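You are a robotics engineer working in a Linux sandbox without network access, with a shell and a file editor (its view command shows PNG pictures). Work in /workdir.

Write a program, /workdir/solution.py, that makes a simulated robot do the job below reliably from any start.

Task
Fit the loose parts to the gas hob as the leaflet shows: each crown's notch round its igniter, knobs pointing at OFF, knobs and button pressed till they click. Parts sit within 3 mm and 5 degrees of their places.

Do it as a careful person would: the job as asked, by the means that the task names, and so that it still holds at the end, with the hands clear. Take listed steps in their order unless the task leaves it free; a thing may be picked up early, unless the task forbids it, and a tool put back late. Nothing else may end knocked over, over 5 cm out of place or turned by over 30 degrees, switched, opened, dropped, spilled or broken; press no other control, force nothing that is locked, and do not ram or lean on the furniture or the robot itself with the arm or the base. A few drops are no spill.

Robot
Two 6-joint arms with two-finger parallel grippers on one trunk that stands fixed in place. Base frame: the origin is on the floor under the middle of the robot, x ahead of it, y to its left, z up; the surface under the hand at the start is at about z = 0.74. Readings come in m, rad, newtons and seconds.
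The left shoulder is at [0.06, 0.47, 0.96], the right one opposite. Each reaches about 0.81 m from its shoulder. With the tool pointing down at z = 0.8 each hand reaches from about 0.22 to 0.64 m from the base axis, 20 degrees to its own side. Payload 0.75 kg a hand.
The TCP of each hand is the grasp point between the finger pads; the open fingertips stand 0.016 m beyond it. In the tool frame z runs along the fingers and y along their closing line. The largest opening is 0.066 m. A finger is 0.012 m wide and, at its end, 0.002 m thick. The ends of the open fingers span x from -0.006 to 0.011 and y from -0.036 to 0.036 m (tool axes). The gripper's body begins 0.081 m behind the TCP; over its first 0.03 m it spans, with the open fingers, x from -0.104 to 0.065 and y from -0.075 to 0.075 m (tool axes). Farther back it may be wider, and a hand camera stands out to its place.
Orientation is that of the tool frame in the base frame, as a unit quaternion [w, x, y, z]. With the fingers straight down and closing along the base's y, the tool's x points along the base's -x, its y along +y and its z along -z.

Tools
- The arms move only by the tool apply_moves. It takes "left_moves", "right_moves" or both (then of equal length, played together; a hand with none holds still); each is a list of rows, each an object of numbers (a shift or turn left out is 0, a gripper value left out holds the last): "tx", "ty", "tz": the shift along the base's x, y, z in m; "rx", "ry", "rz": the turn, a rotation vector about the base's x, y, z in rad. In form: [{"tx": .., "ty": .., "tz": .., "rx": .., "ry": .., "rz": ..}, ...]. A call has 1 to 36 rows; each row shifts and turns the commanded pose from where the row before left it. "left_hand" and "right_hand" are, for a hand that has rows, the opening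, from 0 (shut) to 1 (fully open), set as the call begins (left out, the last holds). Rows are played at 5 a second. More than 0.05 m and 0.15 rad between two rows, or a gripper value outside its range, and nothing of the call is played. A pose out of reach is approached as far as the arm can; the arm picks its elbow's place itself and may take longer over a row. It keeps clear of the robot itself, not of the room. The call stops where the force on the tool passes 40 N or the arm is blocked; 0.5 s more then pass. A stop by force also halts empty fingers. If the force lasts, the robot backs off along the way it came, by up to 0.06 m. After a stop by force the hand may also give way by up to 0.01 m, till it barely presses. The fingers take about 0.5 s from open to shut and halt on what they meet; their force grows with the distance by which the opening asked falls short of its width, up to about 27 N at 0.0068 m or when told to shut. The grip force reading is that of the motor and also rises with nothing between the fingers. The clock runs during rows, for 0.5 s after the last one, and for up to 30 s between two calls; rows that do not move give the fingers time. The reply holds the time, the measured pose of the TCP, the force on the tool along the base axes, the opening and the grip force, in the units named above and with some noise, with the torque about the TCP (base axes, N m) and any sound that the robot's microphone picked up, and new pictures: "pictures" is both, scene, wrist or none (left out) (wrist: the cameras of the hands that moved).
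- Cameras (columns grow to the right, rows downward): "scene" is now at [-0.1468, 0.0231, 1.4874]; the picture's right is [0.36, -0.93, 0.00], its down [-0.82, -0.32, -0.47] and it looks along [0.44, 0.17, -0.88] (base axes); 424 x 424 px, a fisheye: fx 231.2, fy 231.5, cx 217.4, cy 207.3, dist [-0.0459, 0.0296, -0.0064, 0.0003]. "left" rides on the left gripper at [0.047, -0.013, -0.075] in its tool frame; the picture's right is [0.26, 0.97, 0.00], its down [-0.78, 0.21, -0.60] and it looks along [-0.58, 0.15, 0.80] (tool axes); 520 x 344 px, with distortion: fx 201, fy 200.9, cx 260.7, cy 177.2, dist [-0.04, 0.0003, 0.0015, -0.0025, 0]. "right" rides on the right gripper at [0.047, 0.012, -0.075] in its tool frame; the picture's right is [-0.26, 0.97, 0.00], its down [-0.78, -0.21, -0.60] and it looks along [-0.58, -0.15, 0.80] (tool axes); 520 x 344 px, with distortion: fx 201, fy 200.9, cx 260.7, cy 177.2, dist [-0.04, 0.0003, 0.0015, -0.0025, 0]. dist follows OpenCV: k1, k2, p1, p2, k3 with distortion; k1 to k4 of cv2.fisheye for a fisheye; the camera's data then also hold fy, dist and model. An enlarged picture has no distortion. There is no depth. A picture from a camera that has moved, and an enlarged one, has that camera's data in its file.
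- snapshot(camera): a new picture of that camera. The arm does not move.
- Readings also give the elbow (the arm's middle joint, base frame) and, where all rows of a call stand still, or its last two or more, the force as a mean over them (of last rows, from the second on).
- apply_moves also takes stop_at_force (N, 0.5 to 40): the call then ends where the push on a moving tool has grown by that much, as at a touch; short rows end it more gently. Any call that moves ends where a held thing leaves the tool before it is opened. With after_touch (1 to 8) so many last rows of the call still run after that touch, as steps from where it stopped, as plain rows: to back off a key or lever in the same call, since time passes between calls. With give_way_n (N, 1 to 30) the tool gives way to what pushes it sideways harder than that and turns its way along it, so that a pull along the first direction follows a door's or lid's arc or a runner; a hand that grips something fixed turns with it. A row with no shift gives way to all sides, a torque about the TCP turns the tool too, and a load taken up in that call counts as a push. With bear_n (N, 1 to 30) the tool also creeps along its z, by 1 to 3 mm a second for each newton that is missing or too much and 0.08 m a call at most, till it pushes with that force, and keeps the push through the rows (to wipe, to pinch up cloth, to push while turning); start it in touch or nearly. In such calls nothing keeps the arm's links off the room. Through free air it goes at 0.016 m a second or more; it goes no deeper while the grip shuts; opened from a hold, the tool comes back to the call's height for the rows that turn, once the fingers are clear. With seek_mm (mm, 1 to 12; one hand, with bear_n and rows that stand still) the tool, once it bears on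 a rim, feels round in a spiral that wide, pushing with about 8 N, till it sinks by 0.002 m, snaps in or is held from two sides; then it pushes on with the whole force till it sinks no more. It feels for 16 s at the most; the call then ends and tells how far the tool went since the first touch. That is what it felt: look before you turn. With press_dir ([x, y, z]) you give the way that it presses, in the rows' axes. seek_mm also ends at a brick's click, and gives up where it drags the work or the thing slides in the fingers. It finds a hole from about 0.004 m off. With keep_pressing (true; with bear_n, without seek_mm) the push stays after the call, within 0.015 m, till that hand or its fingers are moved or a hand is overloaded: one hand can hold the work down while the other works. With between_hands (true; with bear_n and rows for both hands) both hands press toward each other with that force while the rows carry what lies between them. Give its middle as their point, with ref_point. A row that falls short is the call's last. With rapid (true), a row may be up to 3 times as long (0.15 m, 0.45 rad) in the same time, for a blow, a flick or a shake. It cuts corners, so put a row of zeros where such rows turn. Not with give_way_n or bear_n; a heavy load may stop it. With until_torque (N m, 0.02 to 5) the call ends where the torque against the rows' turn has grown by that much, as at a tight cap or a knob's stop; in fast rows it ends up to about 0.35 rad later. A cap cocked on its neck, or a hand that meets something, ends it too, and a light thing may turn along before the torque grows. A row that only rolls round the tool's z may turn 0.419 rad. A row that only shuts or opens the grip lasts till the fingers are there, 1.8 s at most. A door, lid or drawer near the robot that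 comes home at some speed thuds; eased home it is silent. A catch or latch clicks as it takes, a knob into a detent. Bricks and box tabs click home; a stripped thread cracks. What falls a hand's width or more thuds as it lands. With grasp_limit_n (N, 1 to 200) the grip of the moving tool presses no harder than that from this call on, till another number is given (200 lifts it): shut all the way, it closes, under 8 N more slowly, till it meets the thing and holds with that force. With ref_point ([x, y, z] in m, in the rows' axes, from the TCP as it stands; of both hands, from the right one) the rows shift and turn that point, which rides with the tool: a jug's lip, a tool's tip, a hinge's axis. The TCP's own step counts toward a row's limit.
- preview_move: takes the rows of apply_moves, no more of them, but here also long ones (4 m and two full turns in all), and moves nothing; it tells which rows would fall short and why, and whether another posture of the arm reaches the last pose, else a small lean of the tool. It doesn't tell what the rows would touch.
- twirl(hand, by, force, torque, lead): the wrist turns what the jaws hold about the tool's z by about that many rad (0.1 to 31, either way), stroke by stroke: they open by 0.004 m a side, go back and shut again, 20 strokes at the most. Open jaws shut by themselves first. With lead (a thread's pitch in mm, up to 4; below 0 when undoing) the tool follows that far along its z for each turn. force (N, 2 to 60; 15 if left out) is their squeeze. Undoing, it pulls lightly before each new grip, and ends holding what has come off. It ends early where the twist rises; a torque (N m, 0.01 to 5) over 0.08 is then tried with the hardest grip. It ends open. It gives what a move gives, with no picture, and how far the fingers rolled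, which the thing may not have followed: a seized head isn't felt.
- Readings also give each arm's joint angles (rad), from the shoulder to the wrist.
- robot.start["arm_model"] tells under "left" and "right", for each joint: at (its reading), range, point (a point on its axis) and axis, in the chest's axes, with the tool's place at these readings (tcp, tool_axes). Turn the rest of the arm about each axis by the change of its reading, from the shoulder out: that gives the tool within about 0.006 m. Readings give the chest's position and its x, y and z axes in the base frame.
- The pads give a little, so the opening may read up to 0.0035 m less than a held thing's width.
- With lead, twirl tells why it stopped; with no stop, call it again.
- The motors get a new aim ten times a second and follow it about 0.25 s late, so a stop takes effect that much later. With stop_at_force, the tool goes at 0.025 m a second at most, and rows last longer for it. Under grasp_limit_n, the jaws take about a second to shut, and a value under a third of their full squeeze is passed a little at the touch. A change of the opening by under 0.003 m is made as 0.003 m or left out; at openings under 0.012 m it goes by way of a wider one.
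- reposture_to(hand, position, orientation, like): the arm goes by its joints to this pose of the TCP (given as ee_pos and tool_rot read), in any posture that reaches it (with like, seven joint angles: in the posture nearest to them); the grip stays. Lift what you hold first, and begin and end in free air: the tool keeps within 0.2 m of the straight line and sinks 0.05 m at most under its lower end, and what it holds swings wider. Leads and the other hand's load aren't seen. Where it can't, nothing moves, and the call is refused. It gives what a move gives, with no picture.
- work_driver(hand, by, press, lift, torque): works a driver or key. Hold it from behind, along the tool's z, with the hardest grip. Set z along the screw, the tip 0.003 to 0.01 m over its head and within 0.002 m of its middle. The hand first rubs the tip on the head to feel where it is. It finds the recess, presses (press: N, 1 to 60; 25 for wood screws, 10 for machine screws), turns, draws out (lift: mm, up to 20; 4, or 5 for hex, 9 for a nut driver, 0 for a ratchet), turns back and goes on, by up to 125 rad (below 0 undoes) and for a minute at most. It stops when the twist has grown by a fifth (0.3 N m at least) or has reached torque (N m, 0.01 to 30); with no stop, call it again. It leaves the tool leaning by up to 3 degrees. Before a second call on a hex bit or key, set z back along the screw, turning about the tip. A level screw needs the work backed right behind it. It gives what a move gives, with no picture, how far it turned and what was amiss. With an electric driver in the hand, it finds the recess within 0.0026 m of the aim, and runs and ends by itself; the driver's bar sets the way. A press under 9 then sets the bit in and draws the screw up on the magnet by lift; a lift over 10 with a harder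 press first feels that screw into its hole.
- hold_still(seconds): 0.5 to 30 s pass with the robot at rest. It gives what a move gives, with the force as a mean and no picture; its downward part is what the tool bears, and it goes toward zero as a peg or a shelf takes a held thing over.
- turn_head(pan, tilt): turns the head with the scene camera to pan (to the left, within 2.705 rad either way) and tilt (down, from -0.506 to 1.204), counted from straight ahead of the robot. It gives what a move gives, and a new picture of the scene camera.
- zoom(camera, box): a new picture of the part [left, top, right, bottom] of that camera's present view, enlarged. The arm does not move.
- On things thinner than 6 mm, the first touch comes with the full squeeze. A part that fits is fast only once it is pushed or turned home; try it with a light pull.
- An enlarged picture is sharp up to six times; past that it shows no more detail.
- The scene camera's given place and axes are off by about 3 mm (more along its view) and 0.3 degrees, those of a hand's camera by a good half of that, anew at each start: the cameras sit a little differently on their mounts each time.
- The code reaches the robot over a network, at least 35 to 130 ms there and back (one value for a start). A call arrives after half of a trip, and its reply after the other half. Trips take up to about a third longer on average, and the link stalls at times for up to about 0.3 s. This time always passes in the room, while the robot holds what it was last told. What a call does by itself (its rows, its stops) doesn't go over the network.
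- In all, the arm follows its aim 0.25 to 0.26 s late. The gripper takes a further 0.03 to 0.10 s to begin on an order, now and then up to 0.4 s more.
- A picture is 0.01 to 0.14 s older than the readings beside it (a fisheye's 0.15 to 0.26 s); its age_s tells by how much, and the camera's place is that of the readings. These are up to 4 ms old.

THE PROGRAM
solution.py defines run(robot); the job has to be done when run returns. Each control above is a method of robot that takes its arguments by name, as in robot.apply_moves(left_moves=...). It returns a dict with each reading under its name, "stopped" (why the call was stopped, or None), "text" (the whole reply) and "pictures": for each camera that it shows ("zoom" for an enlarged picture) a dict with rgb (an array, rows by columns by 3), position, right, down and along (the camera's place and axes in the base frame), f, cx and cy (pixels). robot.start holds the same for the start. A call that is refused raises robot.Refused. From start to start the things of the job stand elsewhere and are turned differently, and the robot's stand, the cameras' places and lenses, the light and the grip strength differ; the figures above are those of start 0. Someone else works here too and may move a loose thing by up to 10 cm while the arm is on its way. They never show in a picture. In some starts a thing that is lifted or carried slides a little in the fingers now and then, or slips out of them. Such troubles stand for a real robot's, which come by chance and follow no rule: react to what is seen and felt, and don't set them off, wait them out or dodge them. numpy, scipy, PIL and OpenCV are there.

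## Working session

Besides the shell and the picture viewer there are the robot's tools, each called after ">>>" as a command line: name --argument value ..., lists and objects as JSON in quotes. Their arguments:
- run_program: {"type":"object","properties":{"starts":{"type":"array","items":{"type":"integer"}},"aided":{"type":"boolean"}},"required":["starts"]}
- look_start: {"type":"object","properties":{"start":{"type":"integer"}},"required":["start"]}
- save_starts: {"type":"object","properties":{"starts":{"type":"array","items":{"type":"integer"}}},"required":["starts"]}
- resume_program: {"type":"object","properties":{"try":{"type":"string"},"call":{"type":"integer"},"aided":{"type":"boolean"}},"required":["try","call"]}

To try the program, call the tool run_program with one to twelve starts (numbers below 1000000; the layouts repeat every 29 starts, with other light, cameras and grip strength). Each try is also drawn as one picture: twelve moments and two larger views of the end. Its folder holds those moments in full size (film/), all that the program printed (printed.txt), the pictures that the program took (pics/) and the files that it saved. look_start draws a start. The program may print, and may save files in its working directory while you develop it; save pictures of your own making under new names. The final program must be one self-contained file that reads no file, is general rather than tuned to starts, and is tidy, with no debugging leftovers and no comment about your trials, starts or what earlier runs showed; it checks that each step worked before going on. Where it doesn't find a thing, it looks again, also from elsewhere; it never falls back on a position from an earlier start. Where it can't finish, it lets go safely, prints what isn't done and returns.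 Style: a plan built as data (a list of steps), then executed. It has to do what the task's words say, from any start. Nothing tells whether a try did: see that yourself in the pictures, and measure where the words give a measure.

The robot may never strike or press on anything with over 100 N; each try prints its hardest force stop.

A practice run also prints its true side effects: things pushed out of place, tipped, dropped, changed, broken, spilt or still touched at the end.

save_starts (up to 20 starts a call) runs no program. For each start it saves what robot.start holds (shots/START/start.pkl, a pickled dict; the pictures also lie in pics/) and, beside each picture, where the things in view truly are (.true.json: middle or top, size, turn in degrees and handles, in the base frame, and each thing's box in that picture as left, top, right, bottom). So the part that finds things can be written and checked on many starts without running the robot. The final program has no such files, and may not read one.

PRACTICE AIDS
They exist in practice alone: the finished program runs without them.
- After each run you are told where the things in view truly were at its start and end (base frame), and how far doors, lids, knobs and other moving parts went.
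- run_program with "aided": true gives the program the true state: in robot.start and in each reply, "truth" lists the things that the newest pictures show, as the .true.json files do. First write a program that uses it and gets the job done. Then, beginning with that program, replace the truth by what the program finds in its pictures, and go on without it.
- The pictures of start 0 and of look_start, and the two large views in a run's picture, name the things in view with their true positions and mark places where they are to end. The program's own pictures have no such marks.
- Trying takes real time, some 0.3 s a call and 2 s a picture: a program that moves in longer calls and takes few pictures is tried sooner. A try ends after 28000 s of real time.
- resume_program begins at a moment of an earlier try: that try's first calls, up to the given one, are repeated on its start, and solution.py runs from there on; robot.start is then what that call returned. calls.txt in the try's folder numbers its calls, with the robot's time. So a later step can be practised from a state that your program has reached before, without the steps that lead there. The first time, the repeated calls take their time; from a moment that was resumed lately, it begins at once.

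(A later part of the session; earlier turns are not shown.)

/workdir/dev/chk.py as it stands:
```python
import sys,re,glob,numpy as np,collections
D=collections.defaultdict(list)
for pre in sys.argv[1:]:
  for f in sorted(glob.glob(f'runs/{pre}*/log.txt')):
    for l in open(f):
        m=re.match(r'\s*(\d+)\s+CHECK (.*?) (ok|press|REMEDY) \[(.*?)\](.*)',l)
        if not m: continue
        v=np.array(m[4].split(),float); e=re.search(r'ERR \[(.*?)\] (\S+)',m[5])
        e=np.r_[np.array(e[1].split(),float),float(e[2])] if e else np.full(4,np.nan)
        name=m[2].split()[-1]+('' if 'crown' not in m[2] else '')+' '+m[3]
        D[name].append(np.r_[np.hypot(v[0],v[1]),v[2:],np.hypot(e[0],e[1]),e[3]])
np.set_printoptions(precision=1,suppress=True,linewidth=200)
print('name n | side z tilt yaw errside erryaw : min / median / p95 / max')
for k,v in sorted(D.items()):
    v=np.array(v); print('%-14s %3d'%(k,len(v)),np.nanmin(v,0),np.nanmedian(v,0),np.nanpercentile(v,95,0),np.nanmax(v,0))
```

>>> run_program --starts '[86,87,88,89,90,91,92,93,94,95,96,97]'

```text
start 86: the program ran to its end; ended at 1235 s after 859 calls; force stops 0; side effects: none; picture: runs/036_start86/film.png
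truly, at the start (base frame, m): medium burner crown middle [0.569, 0.002, 0.751], turned -7.0 degrees; medium burner cap middle [0.536, -0.289, 0.746], turned 161.0 degrees; pan support middle [0.316, 0.657, 0.763], turned 91.0 degrees; medium burner crown middle [0.281, -0.045, 0.751], turned -144.0 degrees; medium burner cap middle [0.429, -0.122, 0.746], turned -123.0 degrees; pan support middle [0.601, 0.671, 0.763], turned -109.0 degrees; small burner crown middle [0.429, -0.013, 0.751], turned -74.0 degrees; small burner cap middle [0.439, -0.346, 0.746], turned 17.0 degrees; pan support middle [0.63, 0.872, 0.763], turned 3.0 degrees; hob knob middle [0.322, -0.159, 0.752], turned 100.0 degrees; hob knob middle [0.433, -0.223, 0.752], turned -166.0 degrees; hob knob middle [0.316, -0.25, 0.752], turned -164.0 degrees; spark button cap middle [0.687, -0.217, 0.748], turned 19.0 degrees; gas hob middle [0.44, 0.3, 0.773], turned -90.0 degrees; gas hob leaflet middle [0.773, 0.201, 0.873], turned -93.0 degrees
truly, at the end (base frame, m): medium burner crown middle [0.528, 0.165, 0.798], turned -90.0 degrees; medium burner cap middle [0.526, 0.445, 0.81], turned -64.0 degrees; pan support middle [0.353, 0.36, 0.809], turned 0.0 degrees; medium burner crown middle [0.527, 0.445, 0.798], turned -91.0 degrees; medium burner cap middle [0.529, 0.164, 0.81], turned -93.0 degrees; pan support middle [0.529, 0.164, 0.809], turned -180.0 degrees; small burner crown middle [0.351, 0.36, 0.798], turned -90.0 degrees; small burner cap middle [0.351, 0.36, 0.81], turned 107.0 degrees; pan support middle [0.528, 0.445, 0.809], turned -1.0 degrees; hob knob middle [0.302, 0.16, 0.801], turned -90.0 degrees; hob knob middle [0.302, 0.215, 0.801], turned -91.0 degrees; hob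 knob middle [0.302, 0.105, 0.801], turned -87.0 degrees; spark button cap middle [0.385, 0.105, 0.797], turned 64.0 degrees; gas hob middle [0.44, 0.3, 0.773], turned -90.0 degrees

start 87: the program ran to its end; ended at 1345 s after 919 calls; force stops 0; side effects: none; picture: runs/036_start87/film.png
truly, at the start (base frame, m): medium burner crown middle [0.565, -0.045, 0.751], turned -83.0 degrees; medium burner cap middle [0.379, -0.324, 0.746], turned -61.0 degrees; pan support middle [0.342, 0.635, 0.763], turned -93.0 degrees; medium burner crown middle [0.296, -0.009, 0.751], turned -101.0 degrees; medium burner cap middle [0.594, -0.14, 0.746], turned -74.0 degrees; pan support middle [0.513, 0.645, 0.763], turned -98.0 degrees; small burner crown middle [0.455, -0.009, 0.751], turned -142.0 degrees; small burner cap middle [0.358, -0.126, 0.746], turned -170.0 degrees; pan support middle [0.456, 0.842, 0.763], turned 156.0 degrees; hob knob middle [0.274, -0.134, 0.752], turned -26.0 degrees; hob knob middle [0.331, -0.204, 0.752], turned 177.0 degrees; hob knob middle [0.524, -0.334, 0.752], turned 150.0 degrees; spark button cap middle [0.475, -0.154, 0.748], turned 39.0 degrees; gas hob middle [0.44, 0.3, 0.773], turned -90.0 degrees; gas hob leaflet middle [0.777, 0.32, 0.873], turned -98.0 degrees
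truly, at the end (base frame, m): medium burner crown middle [0.528, 0.165, 0.798], turned -90.0 degrees; medium burner cap middle [0.527, 0.444, 0.81], turned -106.0 degrees; pan support middle [0.351, 0.36, 0.809], turned -180.0 degrees; medium burner crown middle [0.528, 0.444, 0.798], turned -90.0 degrees; medium burner cap middle [0.528, 0.164, 0.81], turned 17.0 degrees; pan support middle [0.529, 0.164, 0.809], turned 180.0 degrees; small burner crown middle [0.352, 0.36, 0.798], turned -91.0 degrees; small burner cap middle [0.352, 0.36, 0.81], turned -113.0 degrees; pan support middle [0.527, 0.446, 0.809], turned 90.0 degrees; hob knob middle [0.302, 0.16, 0.801], turned -91.0 degrees; hob knob middle [0.302, 0.105, 0.801], turned -90.0 degrees; hob knob middle [0.302, 0.215, 0.801], turned -91.0 degrees; spark button cap middle [0.385, 0.105, 0.797], turned 55.0 degrees; gas hob middle [0.44, 0.3, 0.773], turned -90.0 degrees

start 88: the program ran to its end; ended at 1425 s after 961 calls; force stops 0; side effects: none; picture: runs/036_start88/film.png
truly, at the start (base frame, m): medium burner crown middle [0.521, -0.085, 0.751], turned -103.0 degrees; medium burner cap middle [0.446, -0.358, 0.746], turned -8.0 degrees; pan support middle [0.33, 0.611, 0.763], turned -71.0 degrees; medium burner crown middle [0.303, -0.095, 0.751], turned -159.0 degrees; medium burner cap middle [0.57, -0.255, 0.746], turned -98.0 degrees; pan support middle [0.603, 0.611, 0.763], turned -128.0 degrees; small burner crown middle [0.41, -0.093, 0.751], turned -89.0 degrees; small burner cap middle [0.661, -0.302, 0.746], turned 70.0 degrees; pan support middle [0.423, 0.816, 0.763], turned 93.0 degrees; hob knob middle [0.293, -0.192, 0.752], turned -31.0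 degrees; hob knob middle [0.404, -0.175, 0.752], turned 64.0 degrees; hob knob middle [0.485, -0.17, 0.752], turned 91.0 degrees; spark button cap middle [0.363, -0.227, 0.748], turned 14.0 degrees; gas hob middle [0.44, 0.25, 0.773], turned -90.0 degrees
truly, at the end (base frame, m): medium burner crown middle [0.527, 0.116, 0.798], turned -90.0 degrees; medium burner cap middle [0.526, 0.395, 0.81], turned -172.0 degrees; pan support middle [0.352, 0.31, 0.809], turned 180.0 degrees; medium burner crown middle [0.527, 0.395, 0.798], turned -90.0 degrees; medium burner cap middle [0.526, 0.116, 0.81], turned -38.0 degrees; pan support middle [0.527, 0.394, 0.809], turned -180.0 degrees; small burner crown middle [0.351, 0.311, 0.798], turned -90.0 degrees; small burner cap middle [0.351, 0.311, 0.81], turned 114.0 degrees; pan support middle [0.529, 0.115, 0.809], turned 0.0 degrees; hob knob middle [0.302, 0.11, 0.801], turned -90.0 degrees; hob knob middle [0.302, 0.165, 0.801], turned -89.0 degrees; hob knob middle [0.302, 0.055, 0.801], turned -88.0 degrees; spark button cap middle [0.385, 0.055, 0.797], turned -62.0 degrees; gas hob middle [0.44, 0.25, 0.773], turned -90.0 degrees

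start 89: the program ran to its end; ended at 1256 s after 909 calls; force stops 0; side effects: none; picture: runs/036_start89/film.png
truly, at the start (base frame, m): medium burner crown middle [0.517, 0.073, 0.751], turned 71.0 degrees; medium burner cap middle [0.682, -0.108, 0.746], turned -143.0 degrees; pan support middle [0.345, 0.773, 0.763], turned -96.0 degrees; medium burner crown middle [0.31, 0.054, 0.751], turned -150.0 degrees; medium burner cap middle [0.541, -0.077, 0.746], turned -131.0 degrees; pan support middle [0.582, 0.757, 0.763], turned -71.0 degrees; small burner crown middle [0.408, 0.032, 0.751], turned -92.0 degrees; small burner cap middle [0.422, -0.164, 0.746], turned 1.0 degrees; pan support middle [0.423, 0.948, 0.763], turned 179.0 degrees; hob knob middle [0.278, -0.118, 0.752], turned 172.0 degrees; hob knob middle [0.423, -0.231, 0.752], turned -169.0 degrees; hob knob middle [0.386, -0.071, 0.752], turned -7.0 degrees; spark button cap middle [0.29, -0.211, 0.748], turned -165.0 degrees; gas hob middle [0.44, 0.4, 0.773], turned -90.0 degrees
truly, at the end (base frame, m): medium burner crown middle [0.527, 0.265, 0.798], turned -90.0 degrees; medium burner cap middle [0.527, 0.265, 0.81], turned -24.0 degrees; pan support middle [0.528, 0.264, 0.809], turned 180.0 degrees; medium burner crown middle [0.529, 0.545, 0.798], turned -90.0 degrees; medium burner cap middle [0.53, 0.545, 0.81], turned 18.0 degrees; pan support middle [0.528, 0.545, 0.809], turned -90.0 degrees; small burner crown middle [0.351, 0.46, 0.798], turned -90.0 degrees; small burner cap middle [0.351, 0.46, 0.81], turned 59.0 degrees; pan support middle [0.353, 0.459, 0.809], turned 90.0 degrees; hob knob middle [0.302, 0.205, 0.801], turned -89.0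 degrees; hob knob middle [0.302, 0.26, 0.801], turned -91.0 degrees; hob knob middle [0.302, 0.315, 0.801], turned -90.0 degrees; spark button cap middle [0.385, 0.205, 0.797], turned 101.0 degrees; gas hob middle [0.44, 0.4, 0.773], turned -90.0 degrees

start 90: the program ran to its end; ended at 1168 s after 840 calls; force stops 0; side effects: none; picture: runs/036_start90/film.png
truly, at the start (base frame, m): medium burner crown middle [0.592, 0.098, 0.751], turned 164.0 degrees; medium burner cap middle [0.404, -0.025, 0.746], turned -2.0 degrees; pan support middle [0.341, 0.758, 0.763], turned -91.0 degrees; medium burner crown middle [0.287, 0.088, 0.751], turned -146.0 degrees; medium burner cap middle [0.573, -0.08, 0.746], turned -176.0 degrees; pan support middle [0.627, 0.753, 0.763], turned -113.0 degrees; small burner crown middle [0.489, 0.066, 0.751], turned -95.0 degrees; small burner cap middle [0.324, -0.022, 0.746], turned -75.0 degrees; pan support middle [0.45, 0.979, 0.763], turned -172.0 degrees; hob knob middle [0.296, -0.131, 0.752], turned 44.0 degrees; hob knob middle [0.402, -0.131, 0.752], turned -125.0 degrees; hob knob middle [0.487, -0.017, 0.752], turned -145.0 degrees; spark button cap middle [0.52, -0.183, 0.748], turned 50.0 degrees; gas hob middle [0.44, 0.4, 0.773], turned -90.0 degrees
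truly, at the end (base frame, m): medium burner crown middle [0.527, 0.265, 0.798], turned -92.0 degrees; medium burner cap middle [0.529, 0.545, 0.81], turned 13.0 degrees; pan support middle [0.528, 0.264, 0.809], turned 180.0 degrees; medium burner crown middle [0.529, 0.544, 0.798], turned -90.0 degrees; medium burner cap middle [0.527, 0.265, 0.81], turned -12.0 degrees; pan support middle [0.529, 0.544, 0.809], turned 179.0 degrees; small burner crown middle [0.352, 0.46, 0.798], turned -90.0 degrees; small burner cap middle [0.352, 0.46, 0.81], turned -167.0 degrees; pan support middle [0.351, 0.461, 0.809], turned 180.0 degrees; hob knob middle [0.301, 0.315, 0.801], turned -90.0 degrees; hob knob middle [0.301, 0.26, 0.801], turned -90.0 degrees; hob knob middle [0.301, 0.205, 0.801], turned -89.0 degrees; spark button cap middle [0.384, 0.205, 0.797], turned 95.0 degrees; gas hob middle [0.44, 0.4, 0.773], turned -90.0 degrees

start 91: the program ran to its end; ended at 1315 s after 901 calls; force stops 0; side effects: none; picture: runs/036_start91/film.png
truly, at the start (base frame, m): medium burner crown middle [0.697, -0.176, 0.751], turned 15.0 degrees; medium burner cap middle [0.559, -0.311, 0.746], turned -43.0 degrees; pan support middle [0.387, 0.503, 0.763], turned -93.0 degrees; medium burner crown middle [0.456, -0.187, 0.751], turned -168.0 degrees; medium burner cap middle [0.701, -0.3, 0.746], turned -12.0 degrees; pan support middle [0.608, 0.503, 0.763], turned -113.0 degrees; small burner crown middle [0.556, -0.161, 0.751], turned -169.0 degrees; small burner cap middle [0.39, -0.455, 0.746], turned -4.0 degrees; pan support middle [0.57, 0.712, 0.763], turned -91.0 degrees; hob knob middle [0.358, -0.327, 0.752], turned -172.0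 degrees; hob knob middle [0.367, -0.192, 0.752], turned -126.0 degrees; hob knob middle [0.468, -0.295, 0.752], turned -138.0 degrees; spark button cap middle [0.632, -0.403, 0.748], turned -131.0 degrees; gas hob middle [0.49, 0.15, 0.773], turned -90.0 degrees
truly, at the end (base frame, m): medium burner crown middle [0.579, 0.015, 0.798], turned -90.0 degrees; medium burner cap middle [0.577, 0.294, 0.81], turned 62.0 degrees; pan support middle [0.403, 0.209, 0.809], turned 180.0 degrees; medium burner crown middle [0.577, 0.295, 0.798], turned -90.0 degrees; medium burner cap middle [0.58, 0.014, 0.81], turned 48.0 degrees; pan support middle [0.577, 0.015, 0.809], turned -90.0 degrees; small burner crown middle [0.402, 0.21, 0.798], turned -92.0 degrees; small burner cap middle [0.402, 0.21, 0.81], turned 86.0 degrees; pan support middle [0.577, 0.294, 0.809], turned -180.0 degrees; hob knob middle [0.352, 0.065, 0.801], turned -89.0 degrees; hob knob middle [0.352, -0.045, 0.801], turned -91.0 degrees; hob knob middle [0.352, 0.01, 0.801], turned -90.0 degrees; spark button cap middle [0.435, -0.045, 0.797], turned -86.0 degrees

start 92: the program ran to its end; ended at 1162 s after 838 calls; force stops 0; side effects: none; picture: runs/036_start92/film.png
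truly, at the start (base frame, m): medium burner crown middle [0.592, 0.087, 0.751], turned -56.0 degrees; medium burner cap middle [0.419, -0.02, 0.746], turned -178.0 degrees; pan support middle [0.348, 0.756, 0.763], turned -88.0 degrees; medium burner crown middle [0.312, 0.091, 0.751], turned 48.0 degrees; medium burner cap middle [0.569, -0.124, 0.746], turned 92.0 degrees; pan support middle [0.542, 0.785, 0.763], turned -126.0 degrees; small burner crown middle [0.446, 0.065, 0.751], turned -74.0 degrees; small burner cap middle [0.479, -0.238, 0.746], turned 145.0 degrees; pan support middle [0.421, 1.001, 0.763], turned 119.0 degrees; hob knob middle [0.283, -0.131, 0.752], turned -130.0 degrees; hob knob middle [0.313, -0.201, 0.752], turned 104.0 degrees; hob knob middle [0.444, -0.16, 0.752], turned -81.0 degrees; spark button cap middle [0.313, -0.015, 0.748], turned 180.0 degrees; gas hob middle [0.44, 0.4, 0.773], turned -90.0 degrees
truly, at the end (base frame, m): medium burner crown middle [0.528, 0.265, 0.798], turned -90.0 degrees; medium burner cap middle [0.528, 0.544, 0.81], turned -28.0 degrees; pan support middle [0.529, 0.264, 0.809], turned 180.0 degrees; medium burner crown middle [0.528, 0.545, 0.798], turned -89.0 degrees; medium burner cap middle [0.528, 0.265, 0.81], turned -133.0 degrees; pan support middle [0.352, 0.46, 0.809], turned -180.0 degrees; small burner crown middle [0.352, 0.46, 0.798], turned -90.0 degrees; small burner cap middle [0.351, 0.46, 0.81], turned 119.0 degrees; pan support middle [0.528, 0.544, 0.809], turned 0.0 degrees; hob knob middle [0.302, 0.26, 0.801], turned -90.0 degrees; hob knob middle [0.302, 0.205, 0.801], turned -87.0 degrees; hob knob middle [0.302, 0.315, 0.801], turned -90.0 degrees; spark button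 cap middle [0.385, 0.205, 0.797], turned 149.0 degrees; gas hob middle [0.44, 0.4, 0.773], turned -90.0 degrees

start 93: the program ran to its end; ended at 1335 s after 929 calls; force stops 0; side effects: none; picture: runs/036_start93/film.png
truly, at the start (base frame, m): medium burner crown middle [0.67, 0.136, 0.751], turned -46.0 degrees; medium burner cap middle [0.587, -0.127, 0.746], turned 65.0 degrees; pan support middle [0.291, 0.744, 0.763], turned -94.0 degrees; medium burner crown middle [0.302, 0.067, 0.751], turned -2.0 degrees; medium burner cap middle [0.411, -0.053, 0.746], turned 10.0 degrees; pan support middle [0.541, 0.766, 0.763], turned -97.0 degrees; small burner crown middle [0.435, 0.073, 0.751], turned -152.0 degrees; small burner cap middle [0.234, -0.099, 0.746], turned 123.0 degrees; pan support middle [0.349, 0.915, 0.763], turned 174.0 degrees; hob knob middle [0.409, -0.196, 0.752], turned 30.0 degrees; hob knob middle [0.263, -0.008, 0.752], turned -90.0 degrees; hob knob middle [0.564, 0.016, 0.752], turned 128.0 degrees; spark button cap middle [0.25, -0.16, 0.748], turned 23.0 degrees; gas hob middle [0.39, 0.4, 0.773], turned -90.0 degrees
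truly, at the end (base frame, m): medium burner crown middle [0.478, 0.265, 0.798], turned -90.0 degrees; medium burner cap middle [0.478, 0.265, 0.81], turned 140.0 degrees; pan support middle [0.301, 0.46, 0.809], turned -180.0 degrees; medium burner crown middle [0.478, 0.545, 0.798], turned -90.0 degrees; medium burner cap middle [0.478, 0.545, 0.81], turned 39.0 degrees; pan support middle [0.477, 0.546, 0.809], turned -90.0 degrees; small burner crown middle [0.301, 0.46, 0.798], turned -90.0 degrees; small burner cap middle [0.301, 0.46, 0.81], turned 18.0 degrees; pan support middle [0.479, 0.264, 0.809], turned 90.0 degrees; hob knob middle [0.252, 0.26, 0.801], turned -90.0 degrees; hob knob middle [0.252, 0.315, 0.801], turned -90.0 degrees; hob knob middle [0.252, 0.205, 0.801], turned -92.0 degrees; spark button cap middle [0.335, 0.205, 0.797], turned -67.0 degrees; gas hob middle [0.39, 0.4, 0.773], turned -90.0 degrees

start 94: the program ran to its end; ended at 1302 s after 899 calls; force stops 0; side effects: none; picture: runs/036_start94/film.png
truly, at the start (base frame, m): medium burner crown middle [0.612, -0.088, 0.751], turned 161.0 degrees; medium burner cap middle [0.487, -0.209, 0.746], turned 95.0 degrees; pan support middle [0.386, 0.594, 0.763], turned -92.0 degrees; medium burner crown middle [0.324, -0.083, 0.751], turned 105.0 degrees; medium burner cap middle [0.336, -0.265, 0.746], turned 77.0 degrees; pan support middle [0.651, 0.63, 0.763], turned -120.0 degrees; small burner crown middle [0.447, -0.061, 0.751], turned -87.0 degrees; small burner cap middle [0.542, -0.343, 0.746], turned -10.0 degrees; pan support middle [0.428, 0.803, 0.763], turned -8.0 degrees; hob knob middle [0.389, -0.18, 0.752], turned 157.0 degrees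; hob knob middle [0.415, -0.255, 0.752], turned -120.0 degrees; hob knob middle [0.394, -0.383, 0.752], turned 36.0 degrees; spark button cap middle [0.593, -0.285, 0.748], turned -87.0 degrees; gas hob middle [0.49, 0.25, 0.773], turned -90.0 degrees
truly, at the end (base frame, m): medium burner crown middle [0.577, 0.115, 0.798], turned -90.0 degrees; medium burner cap middle [0.578, 0.395, 0.81], turned -180.0 degrees; pan support middle [0.402, 0.31, 0.809], turned 180.0 degrees; medium burner crown middle [0.578, 0.395, 0.798], turned -90.0 degrees; medium burner cap middle [0.578, 0.115, 0.81], turned 138.0 degrees; pan support middle [0.579, 0.115, 0.809], turned -180.0 degrees; small burner cap middle [0.402, 0.31, 0.81], turned 108.0 degrees; pan support middle [0.577, 0.394, 0.809], turned -90.0 degrees; hob knob middle [0.352, 0.165, 0.801], turned -89.0 degrees; hob knob middle [0.352, 0.11, 0.801], turned -92.0 degrees; hob knob middle [0.352, 0.055, 0.801], turned -90.0 degrees; spark button cap middle [0.435, 0.055, 0.797], turned -15.0 degrees

start 95: the program ran to its end; ended at 1292 s after 892 calls; force stops 0; side effects: none; picture: runs/036_start95/film.png
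truly, at the start (base frame, m): medium burner crown middle [0.577, -0.031, 0.751], turned -36.0 degrees; medium burner cap middle [0.482, -0.131, 0.746], turned 178.0 degrees; pan support middle [0.369, 0.687, 0.763], turned 162.0 degrees; medium burner crown middle [0.361, -0.073, 0.751], turned 23.0 degrees; medium burner cap middle [0.617, -0.133, 0.746], turned 100.0 degrees; pan support middle [0.604, 0.656, 0.763], turned -108.0 degrees; small burner crown middle [0.468, -0.013, 0.751], turned -50.0 degrees; small burner cap middle [0.347, -0.311, 0.746], turned -120.0 degrees; pan support middle [0.541, 0.898, 0.763], turned -142.0 degrees; hob knob middle [0.344, -0.195, 0.752], turned -23.0 degrees; hob knob middle [0.5, -0.233, 0.752], turned -139.0 degrees; hob knob middle [0.633, -0.298, 0.752], turned -21.0 degrees; spark button cap middle [0.281, -0.139, 0.748], turned 179.0 degrees; gas hob middle [0.49, 0.3, 0.773], turned -90.0 degrees
truly, at the end (base frame, m): medium burner crown middle [0.578, 0.166, 0.798], turned -90.0 degrees; medium burner cap middle [0.579, 0.446, 0.81], turned -138.0 degrees; pan support middle [0.402, 0.36, 0.809], turned 90.0 degrees; medium burner crown middle [0.579, 0.445, 0.798], turned -90.0 degrees; medium burner cap middle [0.578, 0.166, 0.81], turned 174.0 degrees; pan support middle [0.579, 0.164, 0.809], turned -180.0 degrees; small burner crown middle [0.401, 0.36, 0.798], turned -90.0 degrees; small burner cap middle [0.401, 0.36, 0.81], turned -165.0 degrees; pan support middle [0.577, 0.446, 0.809], turned 180.0 degrees; hob knob middle [0.352, 0.16, 0.801], turned -89.0 degrees; hob knob middle [0.352, 0.215, 0.801], turned -90.0 degrees; hob knob middle [0.352, 0.105, 0.801], turned -90.0 degrees;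 spark button cap middle [0.435, 0.105, 0.797], turned -165.0 degrees; gas hob middle [0.49, 0.3, 0.773], turned -90.0 degrees

start 96: the program ran to its end; ended at 1221 s after 875 calls; force stops 0; side effects: none; picture: runs/036_start96/film.png
truly, at the start (base frame, m): medium burner crown middle [0.532, 0.031, 0.751], turned -5.0 degrees; medium burner cap middle [0.286, -0.206, 0.746], turned -32.0 degrees; pan support middle [0.348, 0.725, 0.763], turned -88.0 degrees; medium burner crown middle [0.299, 0.055, 0.751], turned 178.0 degrees; medium burner cap middle [0.549, -0.209, 0.746], turned 112.0 degrees; pan support middle [0.561, 0.704, 0.763], turned -84.0 degrees; small burner crown middle [0.43, 0.023, 0.751], turned -97.0 degrees; small burner cap middle [0.457, -0.066, 0.746], turned -170.0 degrees; pan support middle [0.483, 0.9, 0.763], turned -88.0 degrees; hob knob middle [0.267, -0.041, 0.752], turned -98.0 degrees; hob knob middle [0.326, -0.045, 0.752], turned 94.0 degrees; hob knob middle [0.396, -0.176, 0.752], turned -111.0 degrees; spark button cap middle [0.607, -0.071, 0.748], turned -56.0 degrees; gas hob middle [0.44, 0.35, 0.773], turned -90.0 degrees
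truly, at the end (base frame, m): medium burner crown middle [0.528, 0.216, 0.798], turned -90.0 degrees; medium burner cap middle [0.527, 0.495, 0.81], turned -123.0 degrees; pan support middle [0.528, 0.216, 0.809], turned 180.0 degrees; medium burner crown middle [0.528, 0.495, 0.798], turned -90.0 degrees; medium burner cap middle [0.528, 0.216, 0.81], turned -113.0 degrees; pan support middle [0.353, 0.41, 0.809], turned -180.0 degrees; small burner crown middle [0.352, 0.41, 0.798], turned -88.0 degrees; small burner cap middle [0.352, 0.41, 0.81], turned -125.0 degrees; pan support middle [0.529, 0.495, 0.809], turned -90.0 degrees; hob knob middle [0.302, 0.21, 0.801], turned -90.0 degrees; hob knob middle [0.302, 0.265, 0.801], turned -90.0 degrees; hob knob middle [0.302, 0.155, 0.801], turned -88.0 degrees; spark button cap middle [0.385, 0.155, 0.797], turned 34.0 degrees; gas hob middle [0.44, 0.35, 0.773], turned -90.0 degrees

start 97: the program ran to its end; ended at 1418 s after 976 calls; force stops 0; side effects: none; picture: runs/036_start97/film.png
truly, at the start (base frame, m): medium burner crown middle [0.556, -0.071, 0.751], turned -65.0 degrees; medium burner cap middle [0.67, -0.208, 0.746], turned -118.0 degrees; pan support middle [0.34, 0.617, 0.763], turned -107.0 degrees; medium burner crown middle [0.301, -0.087, 0.751], turned -86.0 degrees; medium burner cap middle [0.466, -0.256, 0.746], turned -96.0 degrees; pan support middle [0.686, 0.585, 0.763], turned -83.0 degrees; small burner crown middle [0.45, -0.082, 0.751], turned -167.0 degrees; small burner cap middle [0.652, -0.35, 0.746], turned -69.0 degrees; pan support middle [0.51, 0.814, 0.763], turned 1.0 degrees; hob knob middle [0.347, -0.339, 0.752], turned 102.0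 degrees; hob knob middle [0.289, -0.178, 0.752], turned -147.0 degrees; hob knob middle [0.423, -0.173, 0.752], turned 78.0 degrees; gas hob middle [0.44, 0.25, 0.773], turned -90.0 degrees
truly, at the end (base frame, m): medium burner crown middle [0.527, 0.115, 0.798], turned -89.0 degrees; medium burner cap middle [0.527, 0.116, 0.81], turned 48.0 degrees; pan support middle [0.351, 0.31, 0.809], turned -180.0 degrees; medium burner crown middle [0.528, 0.395, 0.798], turned -89.0 degrees; medium burner cap middle [0.527, 0.395, 0.81], turned -35.0 degrees; pan support middle [0.528, 0.395, 0.809], turned -91.0 degrees; small burner crown middle [0.351, 0.31, 0.798], turned -90.0 degrees; small burner cap middle [0.351, 0.31, 0.81], turned -23.0 degrees; pan support middle [0.528, 0.115, 0.809], turned -90.0 degrees; hob knob middle [0.302, 0.11, 0.801], turned -91.0 degrees; hob knob middle [0.302, 0.055, 0.801], turned -89.0 degrees; hob knob middle [0.302, 0.165, 0.801], turned -90.0 degrees; spark button cap middle [0.385, 0.055, 0.797], turned -100.0 degrees; gas hob middle [0.44, 0.25, 0.773], turned -90.0 degrees
```

```bash
cd /workdir; cat > dev/tr.sh <<'EOF'
#!/bin/sh
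cd /workdir; cat runs/$1_start*/printed.txt | head
grep -E "TROUBLE|STOPPED|ACT (uncover|put_aside|drag)|INSERTED .* False|CRASH" runs/$1_start*/log.txt | grep -v "sank and\|held thing left" | sed -E "s/runs.$1_start//; s/.log.txt//; s/ +/ /g; s/\(the readings.*//" | cut -c1-130
echo twists $(grep -c "ACT twist" runs/$1_start*/log.txt | sed 's/.*://' | xargs) seeks $(grep -c SEEK runs/$1_start*/log.txt | sed 's/.*://' | xargs)
EOF
sh dev/tr.sh 036; grep "CHECK front crown" runs/036_start94/log.txt | tail -2; python dev/chk.py 036 2>/dev/null | sed 's/ *nan//g'
```

```text
86: 40 TROUBLE the medium crown isn't where it was
86: 287 TROUBLE the small cap isn't where it was
87: 95 TROUBLE the part slipped out of the fingers
87: 96 TROUBLE the small crown isn't where it was
87: 165 TROUBLE the medium crown isn't where it was
88: 238 TROUBLE the medium cap isn't where it was
88: 364 ACT uncover
89: 309 ACT drag
92: 40 TROUBLE the medium crown isn't where it was
92: 369 TROUBLE the part slipped out of the fingers
92: 370 TROUBLE the pan support isn't where it was
93: 215 TROUBLE the medium cap isn't where it was
93: 717 TROUBLE the part slipped out of the fingers
93: 718 TROUBLE the knob isn't where it was
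94: 254 TROUBLE the part slipped out of the fingers
94: 255 TROUBLE the medium cap isn't where it was
96: 293 TROUBLE the small cap has slid too far in the fingers
96: 294 ACT put_aside
97: 605 TROUBLE the part slipped out of the fingers
97: 606 TROUBLE the pan support isn't where it was
twists 0 1 1 2 0 1 0 2 0 0 1 2 seeks 1 0 3 0 0 0 2 2 1 1 1 2
 381   CHECK front crown ok [0.1 -0.2 -1.2 0.0 -0.6] 
 862   CHECK front crown ok [0.1 -0.6 -0.0 0.1 -0.0] 
name n | side z tilt yaw errside erryaw : min / median / p95 / max
button ok       24 [ 0.1 -2.3  0.2  0.] [ 0.1 -1.3  0.3  0.] [ 0.7 -0.9  0.7  0.] [ 0.7 -0.9  0.7  0.]
button press    12 [ 0.1 -1.3  0.2  0.] [0.4 0.  0.4 0.] [0.7 0.5 0.7 0.] [0.7 0.6 0.8 0.]
cap ok          73 [ 0.1 -1.8  0.   0.] [ 0.8 -1.1  0.3  0.] [ 2.  -0.7  0.7  0.] [ 2.3 -0.5  0.7  0.]
crown REMEDY    10 [ 0.1 -0.6  0.1 -4.5] [ 0.8  0.3  0.2 -3.4] [1.3 1.  0.5 7.1] [1.3 1.1 0.6 7.1]
crown ok       145 [ 0.1 -1.9  0.  -2.] [ 0.8 -0.2  0.1  0.] [2.  1.1 0.6 0.9] [2.4 1.3 1.1 1.8]
knob REMEDY     13 [ 0.  -1.3  0.1 -3.5] [0.4 0.1 0.3 2.6] [0.9 1.  0.5 4.7] [1.2 1.8 0.5 4.7]
knob ok         72 [ 0.1 -2.5  0.  -2.] [ 0.4 -1.2  0.2  0.] [ 0.8 -0.5  0.4  2.4] [1.2 0.1 0.6 3.]
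knob press      38 [ 0.1 -0.9  0.1 -1.7] [0.4 0.2 0.2 0.] [0.7 0.6 0.4 1.4] [0.9 0.7 0.5 1.5]
support REMEDY   3 [ 2.6 -0.8  0.2 -0.5] [ 3.5 -0.7  0.2 -0.5] [3.5 2.4 0.6 0.] [3.5 2.7 0.6 0.1]
support ok      72 [ 0.2 -0.4  0.  -0.7] [1.3 0.5 0.1 0.] [2.5 1.1 0.3 0.3] [2.9 1.4 0.4 0.4]
```

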